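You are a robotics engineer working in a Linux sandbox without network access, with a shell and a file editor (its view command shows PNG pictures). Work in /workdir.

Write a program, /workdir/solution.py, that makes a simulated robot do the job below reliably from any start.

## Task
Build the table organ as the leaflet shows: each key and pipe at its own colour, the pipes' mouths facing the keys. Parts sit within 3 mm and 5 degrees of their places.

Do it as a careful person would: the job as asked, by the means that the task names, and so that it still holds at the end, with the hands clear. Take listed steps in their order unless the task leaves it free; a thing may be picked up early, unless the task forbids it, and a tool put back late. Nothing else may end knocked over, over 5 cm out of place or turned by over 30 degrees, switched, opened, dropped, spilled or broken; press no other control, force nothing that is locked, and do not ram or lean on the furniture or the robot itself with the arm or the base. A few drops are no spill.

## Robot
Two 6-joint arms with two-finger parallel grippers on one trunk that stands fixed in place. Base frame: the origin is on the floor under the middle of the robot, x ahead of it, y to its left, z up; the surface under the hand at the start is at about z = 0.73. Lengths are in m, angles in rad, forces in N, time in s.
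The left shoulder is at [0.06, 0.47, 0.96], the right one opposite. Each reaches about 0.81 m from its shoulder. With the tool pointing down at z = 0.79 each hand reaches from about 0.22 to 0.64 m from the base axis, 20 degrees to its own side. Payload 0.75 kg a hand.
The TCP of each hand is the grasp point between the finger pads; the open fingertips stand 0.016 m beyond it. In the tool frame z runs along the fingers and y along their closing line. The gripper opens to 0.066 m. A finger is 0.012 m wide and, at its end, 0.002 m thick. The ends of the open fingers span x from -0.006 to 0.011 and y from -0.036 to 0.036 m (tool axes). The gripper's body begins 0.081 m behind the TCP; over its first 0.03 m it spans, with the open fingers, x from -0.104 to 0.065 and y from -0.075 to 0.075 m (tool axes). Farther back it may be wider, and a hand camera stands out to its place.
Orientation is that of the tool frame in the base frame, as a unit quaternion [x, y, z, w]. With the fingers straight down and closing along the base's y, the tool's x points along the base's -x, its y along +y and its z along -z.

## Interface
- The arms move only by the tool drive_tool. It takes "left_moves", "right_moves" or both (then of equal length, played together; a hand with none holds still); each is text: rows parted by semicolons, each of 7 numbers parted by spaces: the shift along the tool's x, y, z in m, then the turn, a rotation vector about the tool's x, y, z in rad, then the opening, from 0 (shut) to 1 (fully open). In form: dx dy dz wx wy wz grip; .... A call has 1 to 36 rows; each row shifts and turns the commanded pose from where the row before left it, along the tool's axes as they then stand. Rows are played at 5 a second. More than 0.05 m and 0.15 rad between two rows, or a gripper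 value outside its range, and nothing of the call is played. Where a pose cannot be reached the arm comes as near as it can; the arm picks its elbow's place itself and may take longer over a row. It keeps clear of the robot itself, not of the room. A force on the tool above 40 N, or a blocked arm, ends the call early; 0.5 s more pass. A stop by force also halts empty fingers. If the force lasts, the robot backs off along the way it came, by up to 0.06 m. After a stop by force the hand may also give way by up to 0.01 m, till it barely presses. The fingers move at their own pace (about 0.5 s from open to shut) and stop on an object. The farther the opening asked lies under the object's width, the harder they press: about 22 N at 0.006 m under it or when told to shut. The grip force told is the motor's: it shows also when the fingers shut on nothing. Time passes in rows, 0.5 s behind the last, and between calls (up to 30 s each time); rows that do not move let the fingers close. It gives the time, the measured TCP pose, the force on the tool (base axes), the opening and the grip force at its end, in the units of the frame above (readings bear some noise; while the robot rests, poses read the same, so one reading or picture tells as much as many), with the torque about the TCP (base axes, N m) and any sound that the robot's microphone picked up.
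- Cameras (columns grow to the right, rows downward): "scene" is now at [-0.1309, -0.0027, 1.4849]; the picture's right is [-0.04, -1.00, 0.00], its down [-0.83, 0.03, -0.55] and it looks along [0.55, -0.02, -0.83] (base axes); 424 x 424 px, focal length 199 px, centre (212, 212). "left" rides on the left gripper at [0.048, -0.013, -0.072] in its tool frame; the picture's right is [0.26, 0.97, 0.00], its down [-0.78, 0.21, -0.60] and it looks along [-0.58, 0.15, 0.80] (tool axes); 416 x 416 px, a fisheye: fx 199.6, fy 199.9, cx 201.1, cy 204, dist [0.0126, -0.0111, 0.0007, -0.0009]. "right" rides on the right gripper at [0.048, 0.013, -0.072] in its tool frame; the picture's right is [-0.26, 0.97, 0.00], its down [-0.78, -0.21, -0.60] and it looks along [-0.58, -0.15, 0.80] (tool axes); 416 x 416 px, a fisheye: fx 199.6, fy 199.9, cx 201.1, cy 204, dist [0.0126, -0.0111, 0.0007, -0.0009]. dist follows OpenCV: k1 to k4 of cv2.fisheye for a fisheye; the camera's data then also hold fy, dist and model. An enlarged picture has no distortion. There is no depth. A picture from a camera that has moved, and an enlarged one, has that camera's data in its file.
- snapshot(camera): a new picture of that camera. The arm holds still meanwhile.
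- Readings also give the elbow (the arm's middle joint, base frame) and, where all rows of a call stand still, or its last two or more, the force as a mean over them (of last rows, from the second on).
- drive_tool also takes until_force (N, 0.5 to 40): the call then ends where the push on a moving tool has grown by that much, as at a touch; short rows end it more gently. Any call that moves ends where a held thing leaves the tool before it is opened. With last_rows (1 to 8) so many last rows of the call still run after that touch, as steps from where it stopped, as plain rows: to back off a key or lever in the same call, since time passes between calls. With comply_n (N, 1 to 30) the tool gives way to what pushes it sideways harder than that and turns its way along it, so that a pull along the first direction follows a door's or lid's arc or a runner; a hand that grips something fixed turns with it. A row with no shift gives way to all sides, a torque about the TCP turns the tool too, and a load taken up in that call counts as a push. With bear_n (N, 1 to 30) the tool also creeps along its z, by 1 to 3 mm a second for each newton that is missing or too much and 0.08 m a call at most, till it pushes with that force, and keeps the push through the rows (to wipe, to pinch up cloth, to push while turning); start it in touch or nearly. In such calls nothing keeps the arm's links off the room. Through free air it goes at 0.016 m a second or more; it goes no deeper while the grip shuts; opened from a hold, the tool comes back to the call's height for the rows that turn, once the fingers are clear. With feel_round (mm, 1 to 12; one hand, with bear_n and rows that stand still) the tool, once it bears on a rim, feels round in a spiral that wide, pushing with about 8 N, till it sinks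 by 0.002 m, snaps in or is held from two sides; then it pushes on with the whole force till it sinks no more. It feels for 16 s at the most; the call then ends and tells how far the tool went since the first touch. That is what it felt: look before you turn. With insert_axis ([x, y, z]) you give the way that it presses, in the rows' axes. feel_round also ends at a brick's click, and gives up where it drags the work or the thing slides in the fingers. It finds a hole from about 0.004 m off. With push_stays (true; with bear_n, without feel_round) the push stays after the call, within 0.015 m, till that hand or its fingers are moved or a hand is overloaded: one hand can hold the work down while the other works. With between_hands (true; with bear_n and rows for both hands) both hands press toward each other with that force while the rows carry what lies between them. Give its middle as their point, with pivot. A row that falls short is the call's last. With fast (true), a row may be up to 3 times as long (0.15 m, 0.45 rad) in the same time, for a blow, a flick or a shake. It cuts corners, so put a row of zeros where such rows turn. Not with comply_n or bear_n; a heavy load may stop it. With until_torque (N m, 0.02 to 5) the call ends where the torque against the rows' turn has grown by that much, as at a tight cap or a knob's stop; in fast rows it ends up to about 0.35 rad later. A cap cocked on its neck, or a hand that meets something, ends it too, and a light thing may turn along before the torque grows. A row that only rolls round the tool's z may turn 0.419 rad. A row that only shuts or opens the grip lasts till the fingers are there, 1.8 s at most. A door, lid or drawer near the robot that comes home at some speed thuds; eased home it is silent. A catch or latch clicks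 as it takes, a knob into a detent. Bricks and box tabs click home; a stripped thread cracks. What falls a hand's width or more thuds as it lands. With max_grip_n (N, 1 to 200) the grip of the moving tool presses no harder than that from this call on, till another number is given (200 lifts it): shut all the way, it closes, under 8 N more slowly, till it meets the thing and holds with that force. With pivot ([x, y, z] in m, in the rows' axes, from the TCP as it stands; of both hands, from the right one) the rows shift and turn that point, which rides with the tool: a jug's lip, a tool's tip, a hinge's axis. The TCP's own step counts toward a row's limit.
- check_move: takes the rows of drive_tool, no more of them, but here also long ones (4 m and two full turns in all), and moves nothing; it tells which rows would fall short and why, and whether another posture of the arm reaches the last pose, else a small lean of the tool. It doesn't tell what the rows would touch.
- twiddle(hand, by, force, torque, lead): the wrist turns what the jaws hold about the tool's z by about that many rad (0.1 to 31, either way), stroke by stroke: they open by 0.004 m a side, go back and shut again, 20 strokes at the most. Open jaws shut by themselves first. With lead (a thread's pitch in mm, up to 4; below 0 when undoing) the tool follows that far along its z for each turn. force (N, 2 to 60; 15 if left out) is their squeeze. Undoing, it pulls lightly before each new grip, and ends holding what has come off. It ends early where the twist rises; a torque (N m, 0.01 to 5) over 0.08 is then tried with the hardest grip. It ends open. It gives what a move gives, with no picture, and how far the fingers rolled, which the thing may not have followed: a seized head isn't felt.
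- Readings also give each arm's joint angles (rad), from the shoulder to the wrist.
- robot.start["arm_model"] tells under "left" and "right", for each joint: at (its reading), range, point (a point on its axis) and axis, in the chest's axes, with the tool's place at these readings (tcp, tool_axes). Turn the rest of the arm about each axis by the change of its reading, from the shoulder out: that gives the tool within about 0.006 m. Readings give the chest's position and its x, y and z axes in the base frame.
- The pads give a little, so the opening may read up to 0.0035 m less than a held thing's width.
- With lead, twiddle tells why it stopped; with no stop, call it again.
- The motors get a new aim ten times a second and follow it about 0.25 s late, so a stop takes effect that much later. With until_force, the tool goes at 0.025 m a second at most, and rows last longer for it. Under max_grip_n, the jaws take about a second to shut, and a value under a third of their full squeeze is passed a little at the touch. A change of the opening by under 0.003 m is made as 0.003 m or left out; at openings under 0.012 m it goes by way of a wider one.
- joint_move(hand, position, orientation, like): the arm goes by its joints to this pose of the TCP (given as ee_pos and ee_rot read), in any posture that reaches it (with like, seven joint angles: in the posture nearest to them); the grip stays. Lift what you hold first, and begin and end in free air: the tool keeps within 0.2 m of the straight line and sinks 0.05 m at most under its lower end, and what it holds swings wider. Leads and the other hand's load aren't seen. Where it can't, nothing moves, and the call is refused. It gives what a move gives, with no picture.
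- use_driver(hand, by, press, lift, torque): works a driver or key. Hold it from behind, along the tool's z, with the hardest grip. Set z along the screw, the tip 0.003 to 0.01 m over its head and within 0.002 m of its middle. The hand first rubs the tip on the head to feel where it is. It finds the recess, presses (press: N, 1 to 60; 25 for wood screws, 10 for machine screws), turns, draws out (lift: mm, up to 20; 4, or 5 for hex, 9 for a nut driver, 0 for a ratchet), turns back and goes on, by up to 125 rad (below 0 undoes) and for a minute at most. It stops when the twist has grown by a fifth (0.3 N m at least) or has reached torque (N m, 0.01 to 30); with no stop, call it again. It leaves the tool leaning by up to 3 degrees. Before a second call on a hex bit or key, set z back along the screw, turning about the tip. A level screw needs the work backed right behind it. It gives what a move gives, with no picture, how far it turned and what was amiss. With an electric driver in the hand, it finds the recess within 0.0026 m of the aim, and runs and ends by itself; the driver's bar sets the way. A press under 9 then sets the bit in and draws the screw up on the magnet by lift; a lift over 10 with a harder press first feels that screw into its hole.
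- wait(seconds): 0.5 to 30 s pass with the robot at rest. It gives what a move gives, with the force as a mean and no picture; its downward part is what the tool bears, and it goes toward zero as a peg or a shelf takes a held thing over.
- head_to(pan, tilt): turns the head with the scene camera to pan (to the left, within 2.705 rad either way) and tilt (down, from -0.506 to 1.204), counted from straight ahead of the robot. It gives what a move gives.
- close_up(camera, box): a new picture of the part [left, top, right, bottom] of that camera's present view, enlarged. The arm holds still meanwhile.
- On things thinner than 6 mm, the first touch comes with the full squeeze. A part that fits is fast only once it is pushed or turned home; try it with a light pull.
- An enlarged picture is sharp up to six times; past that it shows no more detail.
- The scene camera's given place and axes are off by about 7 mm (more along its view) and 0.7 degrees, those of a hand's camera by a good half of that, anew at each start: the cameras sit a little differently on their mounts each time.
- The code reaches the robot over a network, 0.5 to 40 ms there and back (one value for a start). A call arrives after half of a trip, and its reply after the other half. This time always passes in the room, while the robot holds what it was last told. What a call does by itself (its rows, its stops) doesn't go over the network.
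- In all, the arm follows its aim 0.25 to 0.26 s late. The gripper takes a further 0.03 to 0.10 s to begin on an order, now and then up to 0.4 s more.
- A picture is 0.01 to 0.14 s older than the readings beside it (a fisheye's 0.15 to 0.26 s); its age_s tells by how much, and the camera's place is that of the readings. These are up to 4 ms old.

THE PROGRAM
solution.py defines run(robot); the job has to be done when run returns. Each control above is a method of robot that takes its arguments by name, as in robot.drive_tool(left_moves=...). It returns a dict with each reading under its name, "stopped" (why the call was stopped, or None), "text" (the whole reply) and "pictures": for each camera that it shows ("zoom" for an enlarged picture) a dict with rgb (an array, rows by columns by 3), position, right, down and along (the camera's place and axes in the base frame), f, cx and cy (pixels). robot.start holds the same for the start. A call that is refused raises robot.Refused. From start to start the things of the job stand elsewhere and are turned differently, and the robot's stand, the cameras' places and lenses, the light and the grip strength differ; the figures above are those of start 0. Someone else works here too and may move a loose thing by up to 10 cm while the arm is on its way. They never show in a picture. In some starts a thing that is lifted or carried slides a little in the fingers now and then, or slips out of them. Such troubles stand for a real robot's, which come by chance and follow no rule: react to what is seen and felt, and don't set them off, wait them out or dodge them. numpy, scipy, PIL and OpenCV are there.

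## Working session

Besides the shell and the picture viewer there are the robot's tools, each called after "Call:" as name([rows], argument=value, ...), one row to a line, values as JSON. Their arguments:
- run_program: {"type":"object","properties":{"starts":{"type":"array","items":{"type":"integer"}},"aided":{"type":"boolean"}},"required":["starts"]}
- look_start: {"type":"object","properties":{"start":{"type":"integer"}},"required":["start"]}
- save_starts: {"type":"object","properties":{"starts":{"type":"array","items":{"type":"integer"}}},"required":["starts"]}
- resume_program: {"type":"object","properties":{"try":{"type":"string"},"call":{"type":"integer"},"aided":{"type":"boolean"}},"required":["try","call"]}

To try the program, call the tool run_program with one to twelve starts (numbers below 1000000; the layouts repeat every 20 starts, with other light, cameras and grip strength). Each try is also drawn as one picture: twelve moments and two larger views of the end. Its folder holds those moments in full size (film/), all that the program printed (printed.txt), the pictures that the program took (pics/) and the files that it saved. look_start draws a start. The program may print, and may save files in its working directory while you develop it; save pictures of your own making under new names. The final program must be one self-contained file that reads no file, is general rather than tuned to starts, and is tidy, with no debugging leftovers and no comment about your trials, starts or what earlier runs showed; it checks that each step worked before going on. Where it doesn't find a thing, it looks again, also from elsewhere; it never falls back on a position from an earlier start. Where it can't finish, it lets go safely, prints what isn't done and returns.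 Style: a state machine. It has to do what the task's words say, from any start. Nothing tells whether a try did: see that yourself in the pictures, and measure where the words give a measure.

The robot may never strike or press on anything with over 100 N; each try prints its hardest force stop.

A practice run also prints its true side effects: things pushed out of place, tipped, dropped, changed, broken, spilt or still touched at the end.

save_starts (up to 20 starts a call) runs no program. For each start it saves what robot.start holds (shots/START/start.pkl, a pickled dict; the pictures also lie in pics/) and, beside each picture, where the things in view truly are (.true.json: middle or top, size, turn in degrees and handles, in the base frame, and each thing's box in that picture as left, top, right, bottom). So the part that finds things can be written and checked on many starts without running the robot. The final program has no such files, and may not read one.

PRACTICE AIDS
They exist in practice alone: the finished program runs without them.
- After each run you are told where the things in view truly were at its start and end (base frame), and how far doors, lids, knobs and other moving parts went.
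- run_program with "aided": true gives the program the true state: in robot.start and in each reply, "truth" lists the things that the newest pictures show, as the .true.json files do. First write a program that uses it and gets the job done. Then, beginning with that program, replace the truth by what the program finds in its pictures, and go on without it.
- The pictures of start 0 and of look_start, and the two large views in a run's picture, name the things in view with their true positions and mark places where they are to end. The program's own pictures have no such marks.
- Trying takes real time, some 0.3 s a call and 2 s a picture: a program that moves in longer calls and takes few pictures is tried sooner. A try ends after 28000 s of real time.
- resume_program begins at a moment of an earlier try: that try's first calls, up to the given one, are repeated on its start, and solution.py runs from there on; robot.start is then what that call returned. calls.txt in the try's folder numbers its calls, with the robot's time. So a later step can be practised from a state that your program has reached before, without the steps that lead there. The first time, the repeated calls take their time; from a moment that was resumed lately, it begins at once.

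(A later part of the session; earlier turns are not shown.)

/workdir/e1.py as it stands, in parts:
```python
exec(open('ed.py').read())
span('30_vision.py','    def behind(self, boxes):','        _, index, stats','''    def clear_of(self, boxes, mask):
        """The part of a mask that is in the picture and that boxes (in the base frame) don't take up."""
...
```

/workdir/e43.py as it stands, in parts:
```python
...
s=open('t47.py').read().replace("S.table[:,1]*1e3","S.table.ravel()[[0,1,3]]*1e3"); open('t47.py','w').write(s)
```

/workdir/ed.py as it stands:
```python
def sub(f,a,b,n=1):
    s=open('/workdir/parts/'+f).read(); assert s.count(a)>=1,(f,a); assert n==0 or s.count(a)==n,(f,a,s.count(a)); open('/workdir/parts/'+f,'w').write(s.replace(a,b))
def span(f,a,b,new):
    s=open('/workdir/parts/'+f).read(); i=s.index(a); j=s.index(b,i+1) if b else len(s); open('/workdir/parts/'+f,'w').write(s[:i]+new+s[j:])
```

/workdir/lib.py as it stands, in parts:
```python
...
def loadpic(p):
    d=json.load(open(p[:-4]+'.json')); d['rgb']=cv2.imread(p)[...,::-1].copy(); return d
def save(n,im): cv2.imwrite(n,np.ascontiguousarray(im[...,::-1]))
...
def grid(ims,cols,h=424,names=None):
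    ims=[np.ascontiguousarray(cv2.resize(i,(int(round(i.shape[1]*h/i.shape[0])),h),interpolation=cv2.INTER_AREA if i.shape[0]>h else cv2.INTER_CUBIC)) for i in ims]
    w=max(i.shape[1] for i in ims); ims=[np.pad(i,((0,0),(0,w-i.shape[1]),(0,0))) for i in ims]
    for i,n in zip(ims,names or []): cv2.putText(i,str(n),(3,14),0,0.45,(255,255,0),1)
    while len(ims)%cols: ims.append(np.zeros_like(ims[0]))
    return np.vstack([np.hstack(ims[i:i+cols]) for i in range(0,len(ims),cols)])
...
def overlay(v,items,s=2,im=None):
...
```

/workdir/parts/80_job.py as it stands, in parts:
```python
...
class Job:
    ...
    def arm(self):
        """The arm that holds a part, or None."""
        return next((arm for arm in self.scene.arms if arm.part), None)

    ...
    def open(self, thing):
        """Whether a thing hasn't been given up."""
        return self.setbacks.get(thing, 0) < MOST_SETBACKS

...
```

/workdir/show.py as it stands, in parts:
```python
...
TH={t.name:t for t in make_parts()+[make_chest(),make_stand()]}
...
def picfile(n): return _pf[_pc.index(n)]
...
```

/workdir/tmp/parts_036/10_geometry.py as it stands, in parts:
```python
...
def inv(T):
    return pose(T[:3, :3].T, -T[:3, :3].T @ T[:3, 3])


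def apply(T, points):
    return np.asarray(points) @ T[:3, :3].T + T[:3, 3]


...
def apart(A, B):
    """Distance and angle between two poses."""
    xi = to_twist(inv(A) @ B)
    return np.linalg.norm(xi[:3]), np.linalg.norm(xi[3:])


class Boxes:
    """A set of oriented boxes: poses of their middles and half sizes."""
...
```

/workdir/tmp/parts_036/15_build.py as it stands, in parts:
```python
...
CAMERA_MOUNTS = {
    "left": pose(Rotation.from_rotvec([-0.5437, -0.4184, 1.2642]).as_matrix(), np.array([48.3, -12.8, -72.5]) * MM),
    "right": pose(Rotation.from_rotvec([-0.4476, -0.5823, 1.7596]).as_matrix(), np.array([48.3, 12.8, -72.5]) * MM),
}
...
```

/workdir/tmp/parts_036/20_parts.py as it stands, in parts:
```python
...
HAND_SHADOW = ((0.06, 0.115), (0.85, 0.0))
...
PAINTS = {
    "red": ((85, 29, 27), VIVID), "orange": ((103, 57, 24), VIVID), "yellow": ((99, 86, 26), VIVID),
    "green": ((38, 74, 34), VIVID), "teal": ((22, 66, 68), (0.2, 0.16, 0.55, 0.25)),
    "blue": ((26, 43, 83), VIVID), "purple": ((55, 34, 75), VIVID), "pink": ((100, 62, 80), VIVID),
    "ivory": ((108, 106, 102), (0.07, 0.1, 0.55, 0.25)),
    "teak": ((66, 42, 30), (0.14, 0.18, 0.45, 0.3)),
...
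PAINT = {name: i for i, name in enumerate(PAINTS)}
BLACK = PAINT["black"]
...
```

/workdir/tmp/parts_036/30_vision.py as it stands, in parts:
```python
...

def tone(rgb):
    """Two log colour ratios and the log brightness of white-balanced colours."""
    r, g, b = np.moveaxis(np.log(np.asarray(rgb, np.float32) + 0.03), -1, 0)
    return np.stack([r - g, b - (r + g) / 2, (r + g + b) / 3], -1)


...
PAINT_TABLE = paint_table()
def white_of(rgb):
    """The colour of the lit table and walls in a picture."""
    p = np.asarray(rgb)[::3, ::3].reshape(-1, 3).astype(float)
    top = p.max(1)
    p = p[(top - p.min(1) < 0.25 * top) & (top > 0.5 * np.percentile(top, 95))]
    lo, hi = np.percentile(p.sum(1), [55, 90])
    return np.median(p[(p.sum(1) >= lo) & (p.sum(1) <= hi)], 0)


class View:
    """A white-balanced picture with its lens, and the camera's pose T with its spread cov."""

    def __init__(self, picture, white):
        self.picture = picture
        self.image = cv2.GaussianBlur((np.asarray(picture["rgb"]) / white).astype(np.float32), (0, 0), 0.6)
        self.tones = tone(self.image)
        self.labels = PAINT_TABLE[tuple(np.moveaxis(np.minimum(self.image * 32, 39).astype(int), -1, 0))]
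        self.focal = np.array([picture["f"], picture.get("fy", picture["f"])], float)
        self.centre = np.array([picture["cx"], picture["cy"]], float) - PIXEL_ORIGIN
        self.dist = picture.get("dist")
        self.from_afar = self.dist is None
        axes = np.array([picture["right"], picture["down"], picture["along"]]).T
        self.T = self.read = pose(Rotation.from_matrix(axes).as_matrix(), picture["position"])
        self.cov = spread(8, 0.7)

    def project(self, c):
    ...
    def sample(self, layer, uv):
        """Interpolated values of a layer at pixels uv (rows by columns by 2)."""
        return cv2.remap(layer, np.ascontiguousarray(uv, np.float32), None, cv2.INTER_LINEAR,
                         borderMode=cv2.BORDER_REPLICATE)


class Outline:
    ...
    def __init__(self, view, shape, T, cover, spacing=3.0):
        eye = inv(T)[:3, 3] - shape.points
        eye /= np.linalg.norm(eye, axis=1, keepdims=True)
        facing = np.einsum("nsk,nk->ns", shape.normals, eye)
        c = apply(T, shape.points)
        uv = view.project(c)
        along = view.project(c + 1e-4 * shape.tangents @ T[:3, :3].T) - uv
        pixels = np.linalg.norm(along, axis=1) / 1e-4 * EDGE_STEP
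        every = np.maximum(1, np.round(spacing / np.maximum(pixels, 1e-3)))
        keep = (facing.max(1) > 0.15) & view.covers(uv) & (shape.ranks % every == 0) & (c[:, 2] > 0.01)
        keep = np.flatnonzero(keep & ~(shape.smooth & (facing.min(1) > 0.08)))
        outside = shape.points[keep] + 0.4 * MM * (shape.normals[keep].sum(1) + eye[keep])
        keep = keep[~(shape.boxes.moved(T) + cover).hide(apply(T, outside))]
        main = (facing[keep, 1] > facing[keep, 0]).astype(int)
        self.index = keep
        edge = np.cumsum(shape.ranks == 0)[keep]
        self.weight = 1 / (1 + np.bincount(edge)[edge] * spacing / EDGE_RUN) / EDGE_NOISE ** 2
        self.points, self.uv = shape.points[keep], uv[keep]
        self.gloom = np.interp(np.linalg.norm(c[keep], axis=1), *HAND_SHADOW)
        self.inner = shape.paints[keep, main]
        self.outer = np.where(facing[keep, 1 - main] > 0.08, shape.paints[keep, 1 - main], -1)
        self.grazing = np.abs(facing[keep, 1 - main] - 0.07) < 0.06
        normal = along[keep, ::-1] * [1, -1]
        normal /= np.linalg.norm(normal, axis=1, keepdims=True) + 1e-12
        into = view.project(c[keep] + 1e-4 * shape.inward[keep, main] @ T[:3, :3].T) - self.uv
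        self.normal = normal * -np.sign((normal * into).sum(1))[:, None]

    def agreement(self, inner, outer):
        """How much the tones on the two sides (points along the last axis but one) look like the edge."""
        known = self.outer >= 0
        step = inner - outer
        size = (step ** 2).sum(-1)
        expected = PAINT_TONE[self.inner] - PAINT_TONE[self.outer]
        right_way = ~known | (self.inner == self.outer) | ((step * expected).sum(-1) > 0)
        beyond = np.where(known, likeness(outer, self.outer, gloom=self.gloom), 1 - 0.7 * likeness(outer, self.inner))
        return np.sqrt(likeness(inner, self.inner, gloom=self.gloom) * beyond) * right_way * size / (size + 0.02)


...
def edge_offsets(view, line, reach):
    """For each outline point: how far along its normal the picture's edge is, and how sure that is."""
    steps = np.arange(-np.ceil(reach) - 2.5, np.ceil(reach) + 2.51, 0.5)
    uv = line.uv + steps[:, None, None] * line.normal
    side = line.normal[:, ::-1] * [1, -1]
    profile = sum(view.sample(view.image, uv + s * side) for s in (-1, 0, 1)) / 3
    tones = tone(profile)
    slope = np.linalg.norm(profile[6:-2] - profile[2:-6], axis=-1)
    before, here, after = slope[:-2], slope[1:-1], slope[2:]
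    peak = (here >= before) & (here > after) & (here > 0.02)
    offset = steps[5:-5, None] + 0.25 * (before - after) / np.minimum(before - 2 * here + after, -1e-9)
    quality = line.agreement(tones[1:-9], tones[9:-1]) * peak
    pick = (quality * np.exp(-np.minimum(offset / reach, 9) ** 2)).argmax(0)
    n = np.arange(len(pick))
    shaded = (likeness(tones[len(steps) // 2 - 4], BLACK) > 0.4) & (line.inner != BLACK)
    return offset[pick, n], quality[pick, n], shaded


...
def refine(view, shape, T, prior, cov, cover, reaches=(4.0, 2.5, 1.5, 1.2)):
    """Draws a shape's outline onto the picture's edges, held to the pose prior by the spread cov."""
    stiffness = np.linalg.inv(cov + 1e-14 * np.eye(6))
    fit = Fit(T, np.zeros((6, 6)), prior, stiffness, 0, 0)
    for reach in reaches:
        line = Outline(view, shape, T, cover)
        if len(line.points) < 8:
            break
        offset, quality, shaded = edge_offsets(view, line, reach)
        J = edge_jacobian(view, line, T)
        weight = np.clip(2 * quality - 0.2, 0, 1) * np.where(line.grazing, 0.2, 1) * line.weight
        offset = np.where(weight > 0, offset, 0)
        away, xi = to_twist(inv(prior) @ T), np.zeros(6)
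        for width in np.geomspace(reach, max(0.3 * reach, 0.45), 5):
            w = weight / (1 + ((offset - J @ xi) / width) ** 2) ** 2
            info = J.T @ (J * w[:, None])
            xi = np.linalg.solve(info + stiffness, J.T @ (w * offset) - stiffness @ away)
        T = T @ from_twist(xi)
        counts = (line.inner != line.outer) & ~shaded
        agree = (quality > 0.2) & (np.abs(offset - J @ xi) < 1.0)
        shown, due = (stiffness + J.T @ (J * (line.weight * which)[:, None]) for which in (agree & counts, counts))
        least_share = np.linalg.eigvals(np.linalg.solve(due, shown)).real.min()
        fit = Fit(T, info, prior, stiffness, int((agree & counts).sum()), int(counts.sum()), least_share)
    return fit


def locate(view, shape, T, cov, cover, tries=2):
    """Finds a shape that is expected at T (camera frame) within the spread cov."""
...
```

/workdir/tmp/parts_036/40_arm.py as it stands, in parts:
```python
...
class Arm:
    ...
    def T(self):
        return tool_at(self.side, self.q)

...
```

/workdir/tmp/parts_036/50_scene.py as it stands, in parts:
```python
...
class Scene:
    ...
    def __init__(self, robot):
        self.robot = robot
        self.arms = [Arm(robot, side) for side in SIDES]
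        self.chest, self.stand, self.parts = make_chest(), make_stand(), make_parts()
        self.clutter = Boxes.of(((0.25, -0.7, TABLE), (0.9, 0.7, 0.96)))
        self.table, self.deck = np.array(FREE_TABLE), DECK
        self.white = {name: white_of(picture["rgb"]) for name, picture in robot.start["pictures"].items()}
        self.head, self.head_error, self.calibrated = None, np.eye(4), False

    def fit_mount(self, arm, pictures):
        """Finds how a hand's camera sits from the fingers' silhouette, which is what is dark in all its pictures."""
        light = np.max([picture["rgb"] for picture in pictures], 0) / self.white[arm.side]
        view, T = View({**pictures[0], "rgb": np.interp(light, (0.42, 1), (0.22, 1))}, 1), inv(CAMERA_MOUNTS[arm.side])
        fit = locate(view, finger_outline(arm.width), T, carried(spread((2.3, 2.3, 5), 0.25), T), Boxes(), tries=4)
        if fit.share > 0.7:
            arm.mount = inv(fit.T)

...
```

```bash
cd /workdir && python - <<'P'
exec(open('ed.py').read())
sub('30_vision.py','''    p = np.asarray(rgb)[::3, ::3].reshape(-1, 3).astype(float)
    top = p.max(1)
    p = p[(top - p.min(1) < 0.25 * top) & (top > 0.5 * np.percentile(top, 95))]
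''','''    p = np.asarray(rgb)[::3, ::3].reshape(-1, 3).astype(float)
    p = p[p.sum(1) > 0.5 * np.percentile(p.sum(1), 95)]
    hue = p / p.sum(1, keepdims=True)
    p = p[np.abs(hue - np.median(hue, 0)).max(1) < 0.025]
''')
P
cat > tmp/a.py <<'P'
exec(open('lib.py').read())
R={c:[] for c in('scene','left','right')}
for d in sorted(glob.glob('shots/*'))+['runs/036_start232','runs/031_start114']:
    for c in R:
        try: im=cv2.imread(d+'/pics/000_%s.png'%c)[...,::-1]
        except Exception: continue
        w=white_of(im); g=im.mean(2); h=g.shape[0]; yy,xx=np.indices(g.shape); inside=np.hypot(yy-h/2,xx-h/2)<(0.45*h if c!='scene' else h)
        dark=g[inside&(g<0.5*w.mean())]
        R[c].append((w.mean(),np.median(dark)/w.mean(),np.percentile(g[inside],10)/w.mean(),np.percentile(g[inside],5)/w.mean()))
for c,r in R.items():
    r=np.array(r); ok=r[:,0]<245; print(c,'\n',np.percentile(r[ok,1:],[0,5,50,95,100],axis=0).T.round(3),'\n',r[~ok].round(3).tolist())
P
python tmp/a.py; grep -n "likeness\|PAINT_TONE\|\.tones\|\.labels" parts/*.py | grep -v 30_vision; sed -n '/^class Front/,/^class Thing/p' parts/25_things.py
```

```text
scene 
 [[0.284 0.295 0.317 0.342 0.356]
 [0.218 0.225 0.243 0.265 0.278]
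 [0.179 0.186 0.203 0.219 0.234]] 
 [[252.333, 0.362, 0.291, 0.238], [245.667, 0.332, 0.254, 0.224]]
left 
 [[0.183 0.19  0.214 0.26  0.296]
 [0.137 0.151 0.17  0.195 0.214]
 [0.105 0.121 0.144 0.169 0.186]] 
 [[249.667, 0.252, 0.206, 0.183], [247.333, 0.205, 0.185, 0.156]]
right 
 [[0.17  0.208 0.229 0.253 0.281]
 [0.125 0.153 0.177 0.193 0.201]
 [0.09  0.127 0.149 0.168 0.176]] 
 [[254.333, 0.237, 0.193, 0.17], [254.667, 0.243, 0.204, 0.173], [248.333, 0.242, 0.193, 0.169], [255.0, 0.383, 0.384, 0.327], [255.0, 0.264, 0.214, 0.175]]
parts/25_things.py:59:        painted, plain = (likeness(view.sample(view.tones, uv[None])[0], paint, gloom=gloom) for paint in (self.paint, self.plain))
parts/50_scene.py:333:        light = view.sample(view.tones[..., 2], view.project(apply(inv(view.T), points))) > -0.8
parts/50_scene.py:342:            light = view.sample(view.tones[..., 2], view.project(apply(inv(view.T), points)))
parts/50_scene.py:348:        light = view.tones[..., 2]
parts/50_scene.py:349:        marked = (cv2.morphologyEx(light, cv2.MORPH_BLACKHAT, np.ones((7, 7))) > 0.13) | (np.abs(view.tones[..., 0]) > 0.25)
class Front:
    """The face that tells a part from its look-alike turns: points on it (mm) have a paint where other faces are plain."""

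    def __init__(self, points, normal, paint, plain):
        self.points, self.normal, self.paint, self.plain = np.array(list(points)) * MM, normal, PAINT[paint], PAINT[plain]

    def facing(self, T, cover):
        """How squarely a camera sees each point, with the part at T in its frame."""
        rays = apply(T, self.points)
        return -rays @ T[:3, :3] @ self.normal / np.linalg.norm(rays, axis=1) * ~cover.hide(rays)

    def support(self, view, T, cover):
        """From 1 where a picture shows the paint at all the points, to -1 where it shows them plain."""
        rays = apply(T, self.points)
        uv, gloom = view.project(rays), np.interp(np.linalg.norm(rays, axis=1), *HAND_SHADOW)
        painted, plain = (likeness(view.sample(view.tones, uv[None])[0], paint, gloom=gloom) for paint in (self.paint, self.plain))
        support = np.mean((painted - plain) * (self.facing(T, cover) > 0.25) * view.covers(uv))
        return support if abs(support) > SURE / 2 else 0.0


class Thing:
```

```bash
cd /workdir && grep -n "white_of\|\.white" parts/*.py *.py dev/*.py | grep -v "^t[0-9]\|^solution" | cut -c1-170; python - <<'P'
exec(open('ed.py').read())
span('30_vision.py','def tone(rgb):','class View:','''TONE = np.array([[1, -0.5, 1 / 3], [-1, -0.5, 1 / 3], [0, 1, 1 / 3]], np.float32)
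BRIGHTEST = 247
ROBOT_BLACK = {"scene": 0.27, "left": 0.185, "right": 0.185}


def tone(rgb):
    """Two log colour ratios and the log brightness of white-balanced colours."""
    r, g, b = np.moveaxis(np.log(np.asarray(rgb, np.float32) + 0.03), -1, 0)
    return np.stack([r - g, b - (r + g) / 2, (r + g + b) / 3], -1)


PAINT_COLOUR = np.array([p[0] for p in PAINTS.values()], np.float32) / 100
PAINT_TONE = tone(PAINT_COLOUR)
PAINT_RANGE = np.array([p[1] for p in PAINTS.values()], np.float32)


def uncut(tones, paint, ceiling):
    """Tones as they would be if they were of a paint, and the camera didn't cut its colours off at a ceiling."""
    logs, own = tones @ np.linalg.inv(TONE), np.log(PAINT_COLOUR[paint] + 0.03)
    cut = logs > np.log(np.add(ceiling, 0.03))
    shade = np.where(cut, 0, logs - own).min(-1, keepdims=True)
    return np.where(cut, np.maximum(logs, own + shade), logs) @ TONE


def likeness(tones, paint, ceiling, palest=0.6, gloom=0.0):
    """How well tones agree with a paint (0 to 1). Shade, more of it in gloom, and some paleness are forgiven."""
    u, v, light = np.moveaxis(uncut(tones, paint, ceiling) if min(ceiling) < 0.9 else tones, -1, 0)
    u0, v0, light0 = np.moveaxis(PAINT_TONE[paint], -1, 0)
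    du, dv, shade, glare = np.moveaxis(PAINT_RANGE[paint], -1, 0)
    strength = np.clip((u * u0 + v * v0) / (u0 * u0 + v0 * v0 + 1e-6), palest, 1)
    bright = np.maximum(light - light0, 0) / glare + np.maximum(light0 - gloom - light, 0) / shade
    return np.exp(-0.5 * (((u - strength * u0) / du) ** 2 + ((v - strength * v0) / dv) ** 2 + bright ** 2))


@cache
def paint_table(ceiling):
    """For each colour, in steps of 1/32 of white, the paint that it is most like, or -1."""
    colours = np.moveaxis(np.indices((40, 40, 40)), 0, -1) / 32 + 1 / 64
    scores = np.array([likeness(tone(colours), p, ceiling, palest=0.85) for p in range(PAINT["hole"])])
    scores[:PAINT["ivory"], (colours > ceiling).all(-1)] = 0
    return np.where(scores.max(0) > 0.15, scores.argmax(0), -1).astype(np.int8)


def white_of(rgb, black):
    """The colour of the lit table and walls in a picture. Where they are too bright for it, the robot's black tells."""
    p = np.asarray(rgb)[::3, ::3].astype(float)
    dark = np.percentile(p[np.hypot(*np.indices(p.shape[:2]) - len(p) / 2) < 0.45 * len(p)].mean(1), 10)
    p = p[p.sum(2) > 0.5 * np.percentile(p.sum(2), 95)]
    hue = p / p.sum(1, keepdims=True)
    p = p[np.abs(hue - np.median(hue, 0)).max(1) < 0.025]
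    lo, hi = np.percentile(p.sum(1), [55, 90])
    white = np.median(p[(p.sum(1) >= lo) & (p.sum(1) <= hi)], 0)
    return np.maximum(white, dark / black) if white.min() > BRIGHTEST else white


''')
sub('30_vision.py','''        self.tones = tone(self.image)
        self.labels = PAINT_TABLE[tuple(''','''        self.tones, self.ceiling = tone(self.image), tuple(BRIGHTEST / white)
        self.labels = paint_table(self.ceiling)[tuple(''')
sub('30_vision.py','''        self.gloom = np.interp(np.linalg.norm(c[keep], axis=1), *HAND_SHADOW)
''','''        self.gloom, self.ceiling = np.interp(np.linalg.norm(c[keep], axis=1), *HAND_SHADOW), view.ceiling
''')
sub('30_vision.py','''        beyond = np.where(known, likeness(outer, self.outer, gloom=self.gloom), 1 - 0.7 * likeness(outer, self.inner))
        return np.sqrt(likeness(inner, self.inner, gloom=self.gloom) * beyond) * right_way * size / (size + 0.02)
''','''        beyond = np.where(known, likeness(outer, self.outer, self.ceiling, gloom=self.gloom),
                          1 - 0.7 * likeness(outer, self.inner, self.ceiling))
        return np.sqrt(likeness(inner, self.inner, self.ceiling, gloom=self.gloom) * beyond) * right_way * size / (size + 0.02)
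''')
sub('30_vision.py','''    """For each outline point: how far along its normal the picture's edge is, and how sure that is."""''','''    """For each outline point: how far along its normal the picture's edge is, how sure that is, and whether shade or glare veils it."""''')
sub('30_vision.py','''    n = np.arange(len(pick))
    shaded = (likeness(tones[len(steps) // 2 - 4], BLACK) > 0.4) & (line.inner != BLACK)
    return offset[pick, n], quality[pick, n], shaded
''','''    n, middle = np.arange(len(pick)), len(steps) // 2
    shaded = (likeness(tones[middle - 4], BLACK, view.ceiling) > 0.4) & (line.inner != BLACK)
    glaring = (profile[middle - 4:middle + 5] > view.ceiling).all((0, 2)) & (PAINT_COLOUR[line.inner] > view.ceiling).all(1)
    return offset[pick, n], quality[pick, n], shaded | glaring
''')
sub('30_vision.py','''        offset, quality, shaded = edge_offsets(view, line, reach)''','''        offset, quality, veiled = edge_offsets(view, line, reach)''')
sub('30_vision.py','''(line.inner != line.outer) & ~shaded''','''(line.inner != line.outer) & ~veiled''')
sub('25_things.py','''        painted, plain = (likeness(view.sample(view.tones, uv[None])[0], paint, gloom=gloom) for paint in (self.paint, self.plain))
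''','''        tones = view.sample(view.tones, uv[None])[0]
        painted, plain = (likeness(tones, paint, view.ceiling, gloom=gloom) for paint in (self.paint, self.plain))
''')
sub('50_scene.py','''white_of(picture["rgb"]) for name''','''white_of(picture["rgb"], ROBOT_BLACK[name]) for name''')
sub('50_scene.py','''        light = np.max([picture["rgb"] for picture in pictures], 0) / self.white[arm.side]
        view, T = View({**pictures[0], "rgb": np.interp(light, (0.42, 1), (0.22, 1))}, 1), inv(CAMERA_MOUNTS[arm.side])
''','''        light = np.max([picture["rgb"] for picture in pictures], 0) / np.minimum(self.white[arm.side], 255)
        view, T = View({**pictures[0], "rgb": np.interp(light, (0.42, 1), (0.22, 1))}, np.ones(3)), inv(CAMERA_MOUNTS[arm.side])
''')
P
cat > tmp/a.py <<'P'
exec(open('lib.py').read())
R={c:[] for c in('scene','left','right')}
for d in sorted(glob.glob('shots/*'))+['runs/036_start232']+glob.glob('runs/*_start114')[:1]:
    for c in R:
        im=cv2.imread(d+'/pics/000_%s.png'%c)[...,::-1]; w=white_of(im,9); p=im[::3,::3].astype(float)
        dark = np.percentile(p[np.hypot(*np.indices(p.shape[:2]) - len(p) / 2) < 0.45 * len(p)].mean(1), 10)
        R[c].append((w.mean(),dark/w.mean(),white_of(im,ROBOT_BLACK[c]).mean()))
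for c,r in R.items():
    r=np.array(r); ok=r[:,0]<245; print(c,np.percentile(r[ok,1],[0,5,50,95,100],axis=0).T.round(3),r[~ok].round(3).tolist())
P
python tmp/a.py
```

```text
parts/30_vision.py:33:def white_of(rgb):
parts/50_scene.py:85:        self.white = {name: white_of(picture["rgb"]) for name, picture in robot.start["pictures"].items()}
parts/50_scene.py:90:        light = np.max([picture["rgb"] for picture in pictures], 0) / self.white[arm.side]
parts/50_scene.py:154:        view = View(self.robot.snapshot(camera=arm.side)["pictures"][arm.side], self.white[arm.side])
parts/50_scene.py:161:        self.head = View(self.robot.snapshot(camera="scene")["pictures"]["scene"], self.white["scene"])
parts/50_scene.py:169:        view = View(picture, self.white["scene"])
parts/60_planning.py:124:        self.lenses = {side: View(scene.robot.start["pictures"][side], scene.white[side]) for side in SIDES}
e42.py:12:sub('50_scene.py','''        self.white = {name''','''        self.table = np.array(FREE_TABLE)
e42.py:13:        self.white = {name''')
mock.py:94:    sc.lens={k:View(p,sc.white[k]) for k,p in sc.robot.start['pictures'].items()}; v=sc.head=copy(sc.lens['scene'])
rp.py:7:    R=FR(); R.start=pickle.load(open('shots/%d/start.pkl'%(int(ARG[1].split('.')[1])%20),'rb')); w=Worker(R); sc=w.scene; sc.white=L['fits'][0]['white']; sc.calib
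dev/debug.py:44:    DBG['fits'].append(dict(pic=DBG['pic'],name=thing.name,T0=T,cov=cov,cover=(cover.T.astype('f4'),cover.half.astype('f4')),T=Tf,share=share,found=found,
dev/job1.py:6:    robot.head_to(pan=0,tilt=HEAD_TILT); sc.head=View(robot.snapshot(camera='scene')['pictures']['scene'],sc.white['scene'])
scene [0.203 0.21  0.23  0.26  0.272] [[252.333, 0.273, 252.333], [245.667, 0.24, 245.667]]
left [0.137 0.15  0.17  0.195 0.214] [[249.667, 0.206, 249.667], [247.333, 0.183, 247.333]]
right [0.125 0.152 0.176 0.192 0.201] [[254.333, 0.191, 263.063], [254.667, 0.204, 281.081], [248.333, 0.193, 259.459], [255.0, 0.383, 527.928], [255.0, 0.213, 293.694]]
```

```bash
cd /workdir && cat > tmp/a.py <<'P'
exec(open('lib.py').read())
R={c:[] for c in('scene','left','right')}
for d in sorted(glob.glob('shots/*'))+['runs/036_start232']:
    for c in R:
        im=cv2.imread(d+'/pics/000_%s.png'%c)[...,::-1]; w=white_of(im,9); p=im[::3,::3].astype(float)
        p=p[np.hypot(*np.indices(p.shape[:2]) - len(p) / 2) < 0.45 * len(p)]; lo,hi=np.percentile(p.sum(1),[5,15]); dk=p[(p.sum(1)>=lo)&(p.sum(1)<=hi)].mean(0)
        R[c].append(np.r_[dk/w,np.log(w[0]/w[2]),np.log(dk[0]/dk[2]),dk])
for c,r in R.items():
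    r=np.array(r); print(c,np.median(r[:-1,:3],0).round(3),'cast sd',r[:-1,3].std().round(3),'resid',(r[:-1,4]-r[:-1,3]).mean().round(3),(r[:-1,4]-r[:-1,3]).std().round(3),r[-1].round(2))
P
python tmp/a.py
cat > t67.py <<'P'
# t67.py RUN.START side : replay logged hand fits with the present code
exec(open('show.py').read().split("if __name__=='__main__'")[0])
from collections import defaultdict
side=sys.argv[2]; white=white_of(loadpic(run+'/pics/000_%s.png'%side)['rgb'],ROBOT_BLACK[side]); print(white)
if len(sys.argv)>3: exec(sys.argv[3])
res=defaultdict(list); views={}; cnt=defaultdict(int)
for f in L['fits']:
    fn=picfile(f['pic'])
    if (side if side!='scene' else 'zoom') not in os.path.basename(fn) or f['name']=='chest' and f['pic']>70: continue
    if side=='scene' and f['cam'] is None: continue
    cnt[f['name']]+=1
    if cnt[f['name']]>40: continue
    if f['pic'] not in views: views={f['pic']:View(loadpic(fn),white)}
    g=locate(views[f['pic']],TH[f['name']].shape,f['T0'],f['cov'],Boxes(*f['cover']))
    res[f['name']].append((f['pic'],f['share'],f['found'],g.share,g.found,apart(g.T,f['T'])[0]*1e3))
for n,r in res.items():
    best={}
    for x in r: best[x[0]]=max(best.get(x[0],x),x,key=lambda x:x[3]*x[4])
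    print(n,' '.join('%d:%.2f>%.2f/%d'%(x[0],x[1],x[3],x[4]) for x in [b for b in best.values() if b[4]>5][:9]))
P
python t67.py 36.232 right
```

```text
scene [0.227 0.226 0.233] cast sd 0.051 resid -0.031 0.02 [ 0.22  0.22  0.23  0.02 -0.02 45.71 46.25 46.71]
left [0.173 0.169 0.167] cast sd 0.05 resid 0.037 0.029 [ 0.18  0.17  0.17  0.07  0.11 36.04 34.08 32.33]
right [0.178 0.175 0.174] cast sd 0.045 resid 0.024 0.02 [  0.41   0.37   0.35   0.     0.17 104.57  95.14  88.63]
[527.92792793 527.92792793 527.92792793]
chest 42:0.63>0.77/271 47:0.90>0.92/247 53:0.91>0.90/311 57:0.68>0.77/260 60:0.62>0.88/320 64:0.73>0.80/217
red key 84:0.36>0.65/47 100:0.29>0.58/42 160:0.20>0.68/47 178:0.56>0.78/77 182:0.69>0.88/90 185:0.79>0.90/169 189:0.54>0.69/125 211:0.24>0.82/70 222:0.36>0.43/30
orange key 284:0.05>0.53/47 303:0.04>0.43/38 364:0.05>0.52/46 383:0.04>0.59/52 442:0.05>0.65/58 457:0.04>0.77/68
yellow key 511:0.58>0.77/80 515:0.69>0.89/93 518:0.59>0.77/127 522:0.51>0.81/104 526:0.67>0.87/148
green key 597:0.36>0.62/49 613:0.31>0.82/59 628:0.38>0.80/70 647:0.31>0.43/28 750:0.21>0.50/33 767:0.68>0.88/89 770:0.70>0.84/92 773:0.54>0.83/159 777:0.27>0.56/105
teal key 836:0.32>0.88/77 851:0.08>0.26/21 979:0.09>0.33/24 998:0.10>0.27/15 1010:0.40>0.52/17 1071:0.10>0.24/17 1087:0.11>0.47/42 1158:0.37>0.74/29
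blue key 1216:0.33>0.81/78 1246:0.68>0.91/93 1249:0.71>0.92/93 1252:0.71>0.82/119 1256:0.73>0.81/121 1263:0.41>0.58/70 1268:0.62>0.65/104 1272:0.66>0.65/112 1277:0.63>0.60/101
purple key 1299:0.29>0.63/51 1317:0.23>0.52/40 1449:0.53>0.88/77 1453:0.68>0.95/122 1457:0.77>0.93/155 1461:0.55>0.69/109 1468:0.73>0.74/143 1473:0.58>0.63/112 1478:0.60>0.69/125
pink key 1494:0.41>0.57/52 1495:0.41>0.57/52 1513:0.28>0.58/41 1514:0.36>0.61/49 1530:0.19>0.95/19 1535:0.33>0.69/11 1601:0.18>0.95/21
key rail 1778:0.92>0.94/163 1781:0.91>0.94/168 1784:0.89>1.00/157 1789:0.79>0.94/151 1795:0.88>0.94/150 1800:0.91>0.95/148 1805:0.91>0.94/148 1809:0.84>0.94/145 1814:0.81>0.87/124
pipe rack 1841:0.40>0.62/157 1842:0.69>0.67/42 1862:0.42>0.65/162 1863:0.65>0.58/39 1886:0.46>0.41/9 1953:0.45>0.61/223 1963:0.32>0.55/140 1974:0.61>0.65/222 1978:0.64>0.63/222
green pipe 2092:0.57>0.63/90 2095:0.53>0.70/127 2099:0.64>0.69/131 2103:0.65>0.69/136 2108:0.67>0.75/148 2121:0.46>0.57/106 2126:0.49>0.63/116 2130:0.48>0.63/119 2134:0.39>0.49/94
yellow pipe 2181:0.43>0.61/86 2195:0.27>0.66/61 2211:0.73>0.60/91 2214:0.87>0.88/184 2217:0.83>0.84/208 2222:0.79>0.82/206 2234:0.63>0.61/149
teal pipe 2661:0.64>0.50/65 2664:0.58>0.52/91 2668:0.59>0.60/112 2672:0.53>0.52/98 2677:0.49>0.60/106 2690:0.57>0.57/105 2694:0.56>0.54/101 2699:0.52>0.52/95 2704:0.55>0.56/103
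blue pipe 2753:0.59>0.68/89 2757:0.61>0.86/150 2761:0.69>0.80/126 2766:0.71>0.73/107 2782:0.42>0.50/74 2787:0.49>0.51/79 2791:0.37>0.54/82 2795:0.31>0.50/77 2799:0.50>0.53/63
purple pipe 2838:0.84>0.59/81 2842:0.74>0.78/123 2846:0.72>0.77/109 2850:0.71>0.74/118 2855:0.52>0.62/100 2870:0.50>0.61/98 2875:0.44>0.59/96 2880:0.52>0.58/97 2884:0.49>0.53/93
pink pipe 2926:0.57>0.51/43 2929:0.52>0.59/88 2933:0.63>0.59/94 2938:0.33>0.60/67 2954:0.35>0.47/75 2959:0.36>0.64/108 2964:0.36>0.58/95 2969:0.36>0.61/97 2974:0.37>0.53/86
```

```bash
cd /workdir && python - <<'P'
exec(open('ed.py').read())
span('30_vision.py','def white_of(','class View:','''def colour_between(pixels, low, high):
    """The middling colour of the pixels whose brightness lies between two percentiles."""
    light = pixels.sum(1)
    low, high = np.percentile(light, [low, high])
    return np.median(pixels[(light >= low) & (light <= high)], 0)


def white_of(rgb, black):
    """The colour of the lit table and walls in a picture. Where they are too bright for it, the robot's black tells."""
    p = np.asarray(rgb)[::3, ::3].astype(float)
    middle = p[np.hypot(*np.indices(p.shape[:2]) - len(p) / 2) < 0.45 * len(p)]
    lit = p[p.sum(2) > 0.5 * np.percentile(p.sum(2), 95)]
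    hue = lit / lit.sum(1, keepdims=True)
    white = colour_between(lit[np.abs(hue - np.median(hue, 0)).max(1) < 0.025], 55, 90)
    return np.maximum(white, colour_between(middle, 5, 15) / black) if white.min() > BRIGHTEST else white


''')
sub('30_vision.py','{"scene": 0.27, "left": 0.185, "right": 0.185}','{"scene": 0.26, "left": 0.195, "right": 0.195}')
P
python t67.py 36.232 right | cut -c1-200; ls -d runs/*_start114 runs/*_start189
```

```text
[543.58974359 492.30769231 456.41025641]
chest 42:0.63>0.80/273 47:0.90>0.93/245 53:0.91>0.85/289 57:0.68>0.80/264 60:0.62>0.87/304 64:0.73>0.79/213
red key 84:0.36>0.67/48 100:0.29>0.61/43 160:0.20>0.62/39 178:0.56>0.78/77 182:0.69>0.89/91 185:0.79>0.90/169 189:0.52>0.73/124 211:0.24>0.76/65 222:0.32>0.42/34
orange key 284:0.05>0.53/47 303:0.04>0.42/37 364:0.05>0.48/42 383:0.04>0.60/53 442:0.05>0.66/59 457:0.04>0.77/68
yellow key 511:0.58>0.77/80 515:0.69>0.89/93 518:0.59>0.78/129 522:0.51>0.80/103 526:0.67>0.86/147
green key 597:0.36>0.65/51 613:0.31>0.78/65 628:0.38>0.78/69 647:0.31>0.45/30 750:0.21>0.50/33 767:0.68>0.89/90 770:0.70>0.85/93 773:0.54>0.83/159 777:0.27>0.61/106
teal key 836:0.32>0.88/77 851:0.08>0.20/18 979:0.09>0.27/22 998:0.10>0.23/16 1010:0.40>0.54/19 1071:0.10>0.22/18 1087:0.11>0.49/50 1158:0.40>0.51/18
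blue key 1216:0.33>0.81/78 1246:0.68>0.90/92 1249:0.71>0.92/93 1252:0.71>0.81/118 1256:0.73>0.79/119 1263:0.41>0.60/68 1268:0.63>0.73/105 1272:0.66>0.84/132 1277:0.63>0.66/97
purple key 1299:0.29>0.63/51 1317:0.23>0.40/31 1449:0.53>0.88/77 1453:0.68>0.96/122 1457:0.77>0.93/155 1461:0.55>0.73/117 1468:0.73>0.80/138 1473:0.58>0.79/124 1478:0.60>0.77/126
pink key 1494:0.41>0.55/50 1495:0.41>0.57/52 1513:0.28>0.59/42 1514:0.36>0.62/50 1530:0.19>0.95/19 1535:0.33>0.90/9 1601:0.18>0.95/21
key rail 1778:0.92>0.94/162 1781:0.91>0.95/169 1784:0.89>1.00/157 1789:0.79>0.91/145 1795:0.88>0.94/150 1800:0.91>0.95/148 1805:0.91>0.94/148 1809:0.84>0.94/144 1814:0.81>0.86/123
pipe rack 1841:0.40>0.45/161 1842:0.68>0.67/37 1862:0.42>0.48/164 1863:0.62>0.63/36 1886:0.46>0.41/12 1953:0.45>0.58/219 1963:0.32>0.43/142 1974:0.61>0.65/222 1978:0.64>0.68/226
green pipe 2092:0.57>0.61/91 2095:0.53>0.65/121 2099:0.64>0.71/140 2103:0.65>0.69/137 2108:0.67>0.75/152 2121:0.46>0.59/115 2126:0.51>0.63/122 2130:0.57>0.62/120 2134:0.39>0.54/110
yellow pipe 2181:0.43>0.55/97 2195:0.27>0.40/55 2211:0.73>0.59/91 2214:0.87>0.89/185 2217:0.83>0.82/203 2222:0.79>0.84/208 2234:0.63>0.61/149
teal pipe 2661:0.64>0.49/66 2664:0.58>0.51/91 2668:0.59>0.58/111 2672:0.53>0.46/90 2677:0.52>0.51/101 2690:0.57>0.57/112 2694:0.56>0.58/111 2699:0.52>0.56/109 2704:0.54>0.59/114
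blue pipe 2753:0.59>0.71/93 2757:0.61>0.84/148 2761:0.69>0.81/128 2766:0.71>0.71/108 2782:0.41>0.61/93 2787:0.49>0.47/70 2791:0.37>0.53/79 2795:0.31>0.50/74 2799:0.50>0.52/62
purple pipe 2838:0.84>0.75/78 2842:0.74>0.76/120 2846:0.72>0.77/109 2850:0.71>0.79/122 2855:0.52>0.67/110 2870:0.49>0.58/97 2875:0.44>0.57/95 2880:0.52>0.45/74 2884:0.49>0.55/92
pink pipe 2926:0.57>0.59/52 2929:0.52>0.59/88 2933:0.63>0.58/92 2938:0.33>0.41/67 2954:0.35>0.42/64 2959:0.36>0.49/77 2964:0.36>0.55/96 2969:0.36>0.56/96 2974:0.37>0.51/81
runs/031_start114
runs/033_start189
```

```bash
cd /workdir && python - <<'P'
exec(open('ed.py').read())
sub('30_vision.py','(PAINT_COLOUR[line.inner] > view.ceiling)','(1.25 * PAINT_COLOUR[line.inner] > view.ceiling)')
P
python t67.py 36.232 right | cut -c1-200 | tail -n 12; cat > tmp/a.py <<'P'
sys_argv=None
import sys; sys.argv=['x','36.232']
exec(open('show.py').read().split("if __name__=='__main__'")[0])
white=white_of(loadpic(run+'/pics/000_right.png')['rgb'],ROBOT_BLACK['right']); ims=[]
for n,name in((303,'orange key'),(851,'teal key'),(979,'teal key'),(1494,'pink key'),(1317,'purple key'),(1862,'pipe rack')):
    f=[f for f in L['fits'] if f['pic']==n and f['name']==name][0]; p=loadpic(picfile(n)); v=View(p,white); g=locate(v,TH[name].shape,f['T0'],f['cov'],Boxes(*f['cover']))
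    im=overlay(v,[(TH[name].shape,g.T,Boxes(*f['cover']))],4,cv2.resize(p['rgb'],None,fx=4,fy=4,interpolation=cv2.INTER_CUBIC)); uv=v.project(apply(g.T,TH[name].surface)); c=uv.mean(0); r=max(50,np.abs(uv-c).max()*1.3)
    ims.append(cv2.warpAffine(im,np.array([[250/r/4,0,250-c[0]*250/r],[0,250/r/4,250-c[1]*250/r]]),(500,500),flags=cv2.INTER_CUBIC))
save('tmp/show.png',grid(ims,3,500))
P
python tmp/a.py
```

```text
teal key 836:0.32>0.88/77 851:0.08>0.20/18 979:0.09>0.27/22 998:0.10>0.23/16 1010:0.40>0.54/19 1071:0.10>0.22/18 1087:0.11>0.49/50 1158:0.40>0.51/18
blue key 1216:0.33>0.81/78 1246:0.68>0.90/92 1249:0.71>0.92/93 1252:0.71>0.81/118 1256:0.73>0.79/119 1263:0.41>0.60/68 1268:0.63>0.73/105 1272:0.66>0.84/132 1277:0.63>0.66/97
purple key 1299:0.29>0.63/51 1317:0.23>0.40/31 1449:0.53>0.88/77 1453:0.68>0.96/122 1457:0.77>0.93/155 1461:0.55>0.73/117 1468:0.73>0.80/138 1473:0.58>0.79/124 1478:0.60>0.77/126
pink key 1494:0.41>0.55/50 1495:0.41>0.57/52 1513:0.28>0.59/42 1514:0.36>0.62/50 1530:0.19>0.95/19 1535:0.33>0.90/9 1601:0.18>0.95/21
key rail 1778:0.92>0.94/162 1781:0.91>0.95/169 1784:0.89>1.00/157 1789:0.79>0.91/145 1795:0.88>0.94/150 1800:0.91>0.95/148 1805:0.91>0.94/148 1809:0.84>0.94/144 1814:0.81>0.86/123
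pipe rack 1841:0.40>0.63/161 1842:0.68>0.69/37 1862:0.42>0.66/164 1863:0.62>0.63/36 1886:0.46>0.41/12 1953:0.45>0.59/219 1963:0.32>0.56/142 1974:0.61>0.65/222 1978:0.64>0.68/226
green pipe 2092:0.57>0.64/91 2095:0.53>0.67/121 2099:0.64>0.74/140 2103:0.65>0.71/137 2108:0.67>0.77/152 2121:0.46>0.63/115 2126:0.51>0.68/122 2130:0.57>0.66/120 2134:0.39>0.58/110
yellow pipe 2181:0.43>0.55/97 2195:0.27>0.62/55 2211:0.73>0.59/91 2214:0.87>0.89/185 2217:0.83>0.82/203 2222:0.79>0.84/208 2234:0.63>0.61/149
teal pipe 2661:0.64>0.49/66 2664:0.58>0.51/91 2668:0.59>0.58/111 2672:0.53>0.47/90 2677:0.52>0.57/101 2690:0.57>0.61/112 2694:0.56>0.62/111 2699:0.52>0.59/109 2704:0.54>0.63/114
blue pipe 2753:0.59>0.71/93 2757:0.61>0.85/148 2761:0.69>0.81/128 2766:0.71>0.73/108 2782:0.41>0.62/93 2787:0.49>0.47/70 2791:0.37>0.53/79 2795:0.31>0.50/74 2799:0.50>0.52/62
purple pipe 2838:0.84>0.75/78 2842:0.74>0.76/120 2846:0.72>0.77/109 2850:0.71>0.79/122 2855:0.52>0.71/110 2870:0.49>0.61/97 2875:0.44>0.61/95 2880:0.52>0.45/74 2884:0.49>0.55/92
pink pipe 2926:0.57>0.59/52 2929:0.52>0.59/88 2933:0.63>0.58/92 2938:0.33>0.61/67 2954:0.35>0.44/64 2959:0.36>0.49/77 2964:0.36>0.58/96 2969:0.36>0.62/96 2974:0.37>0.53/81
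```

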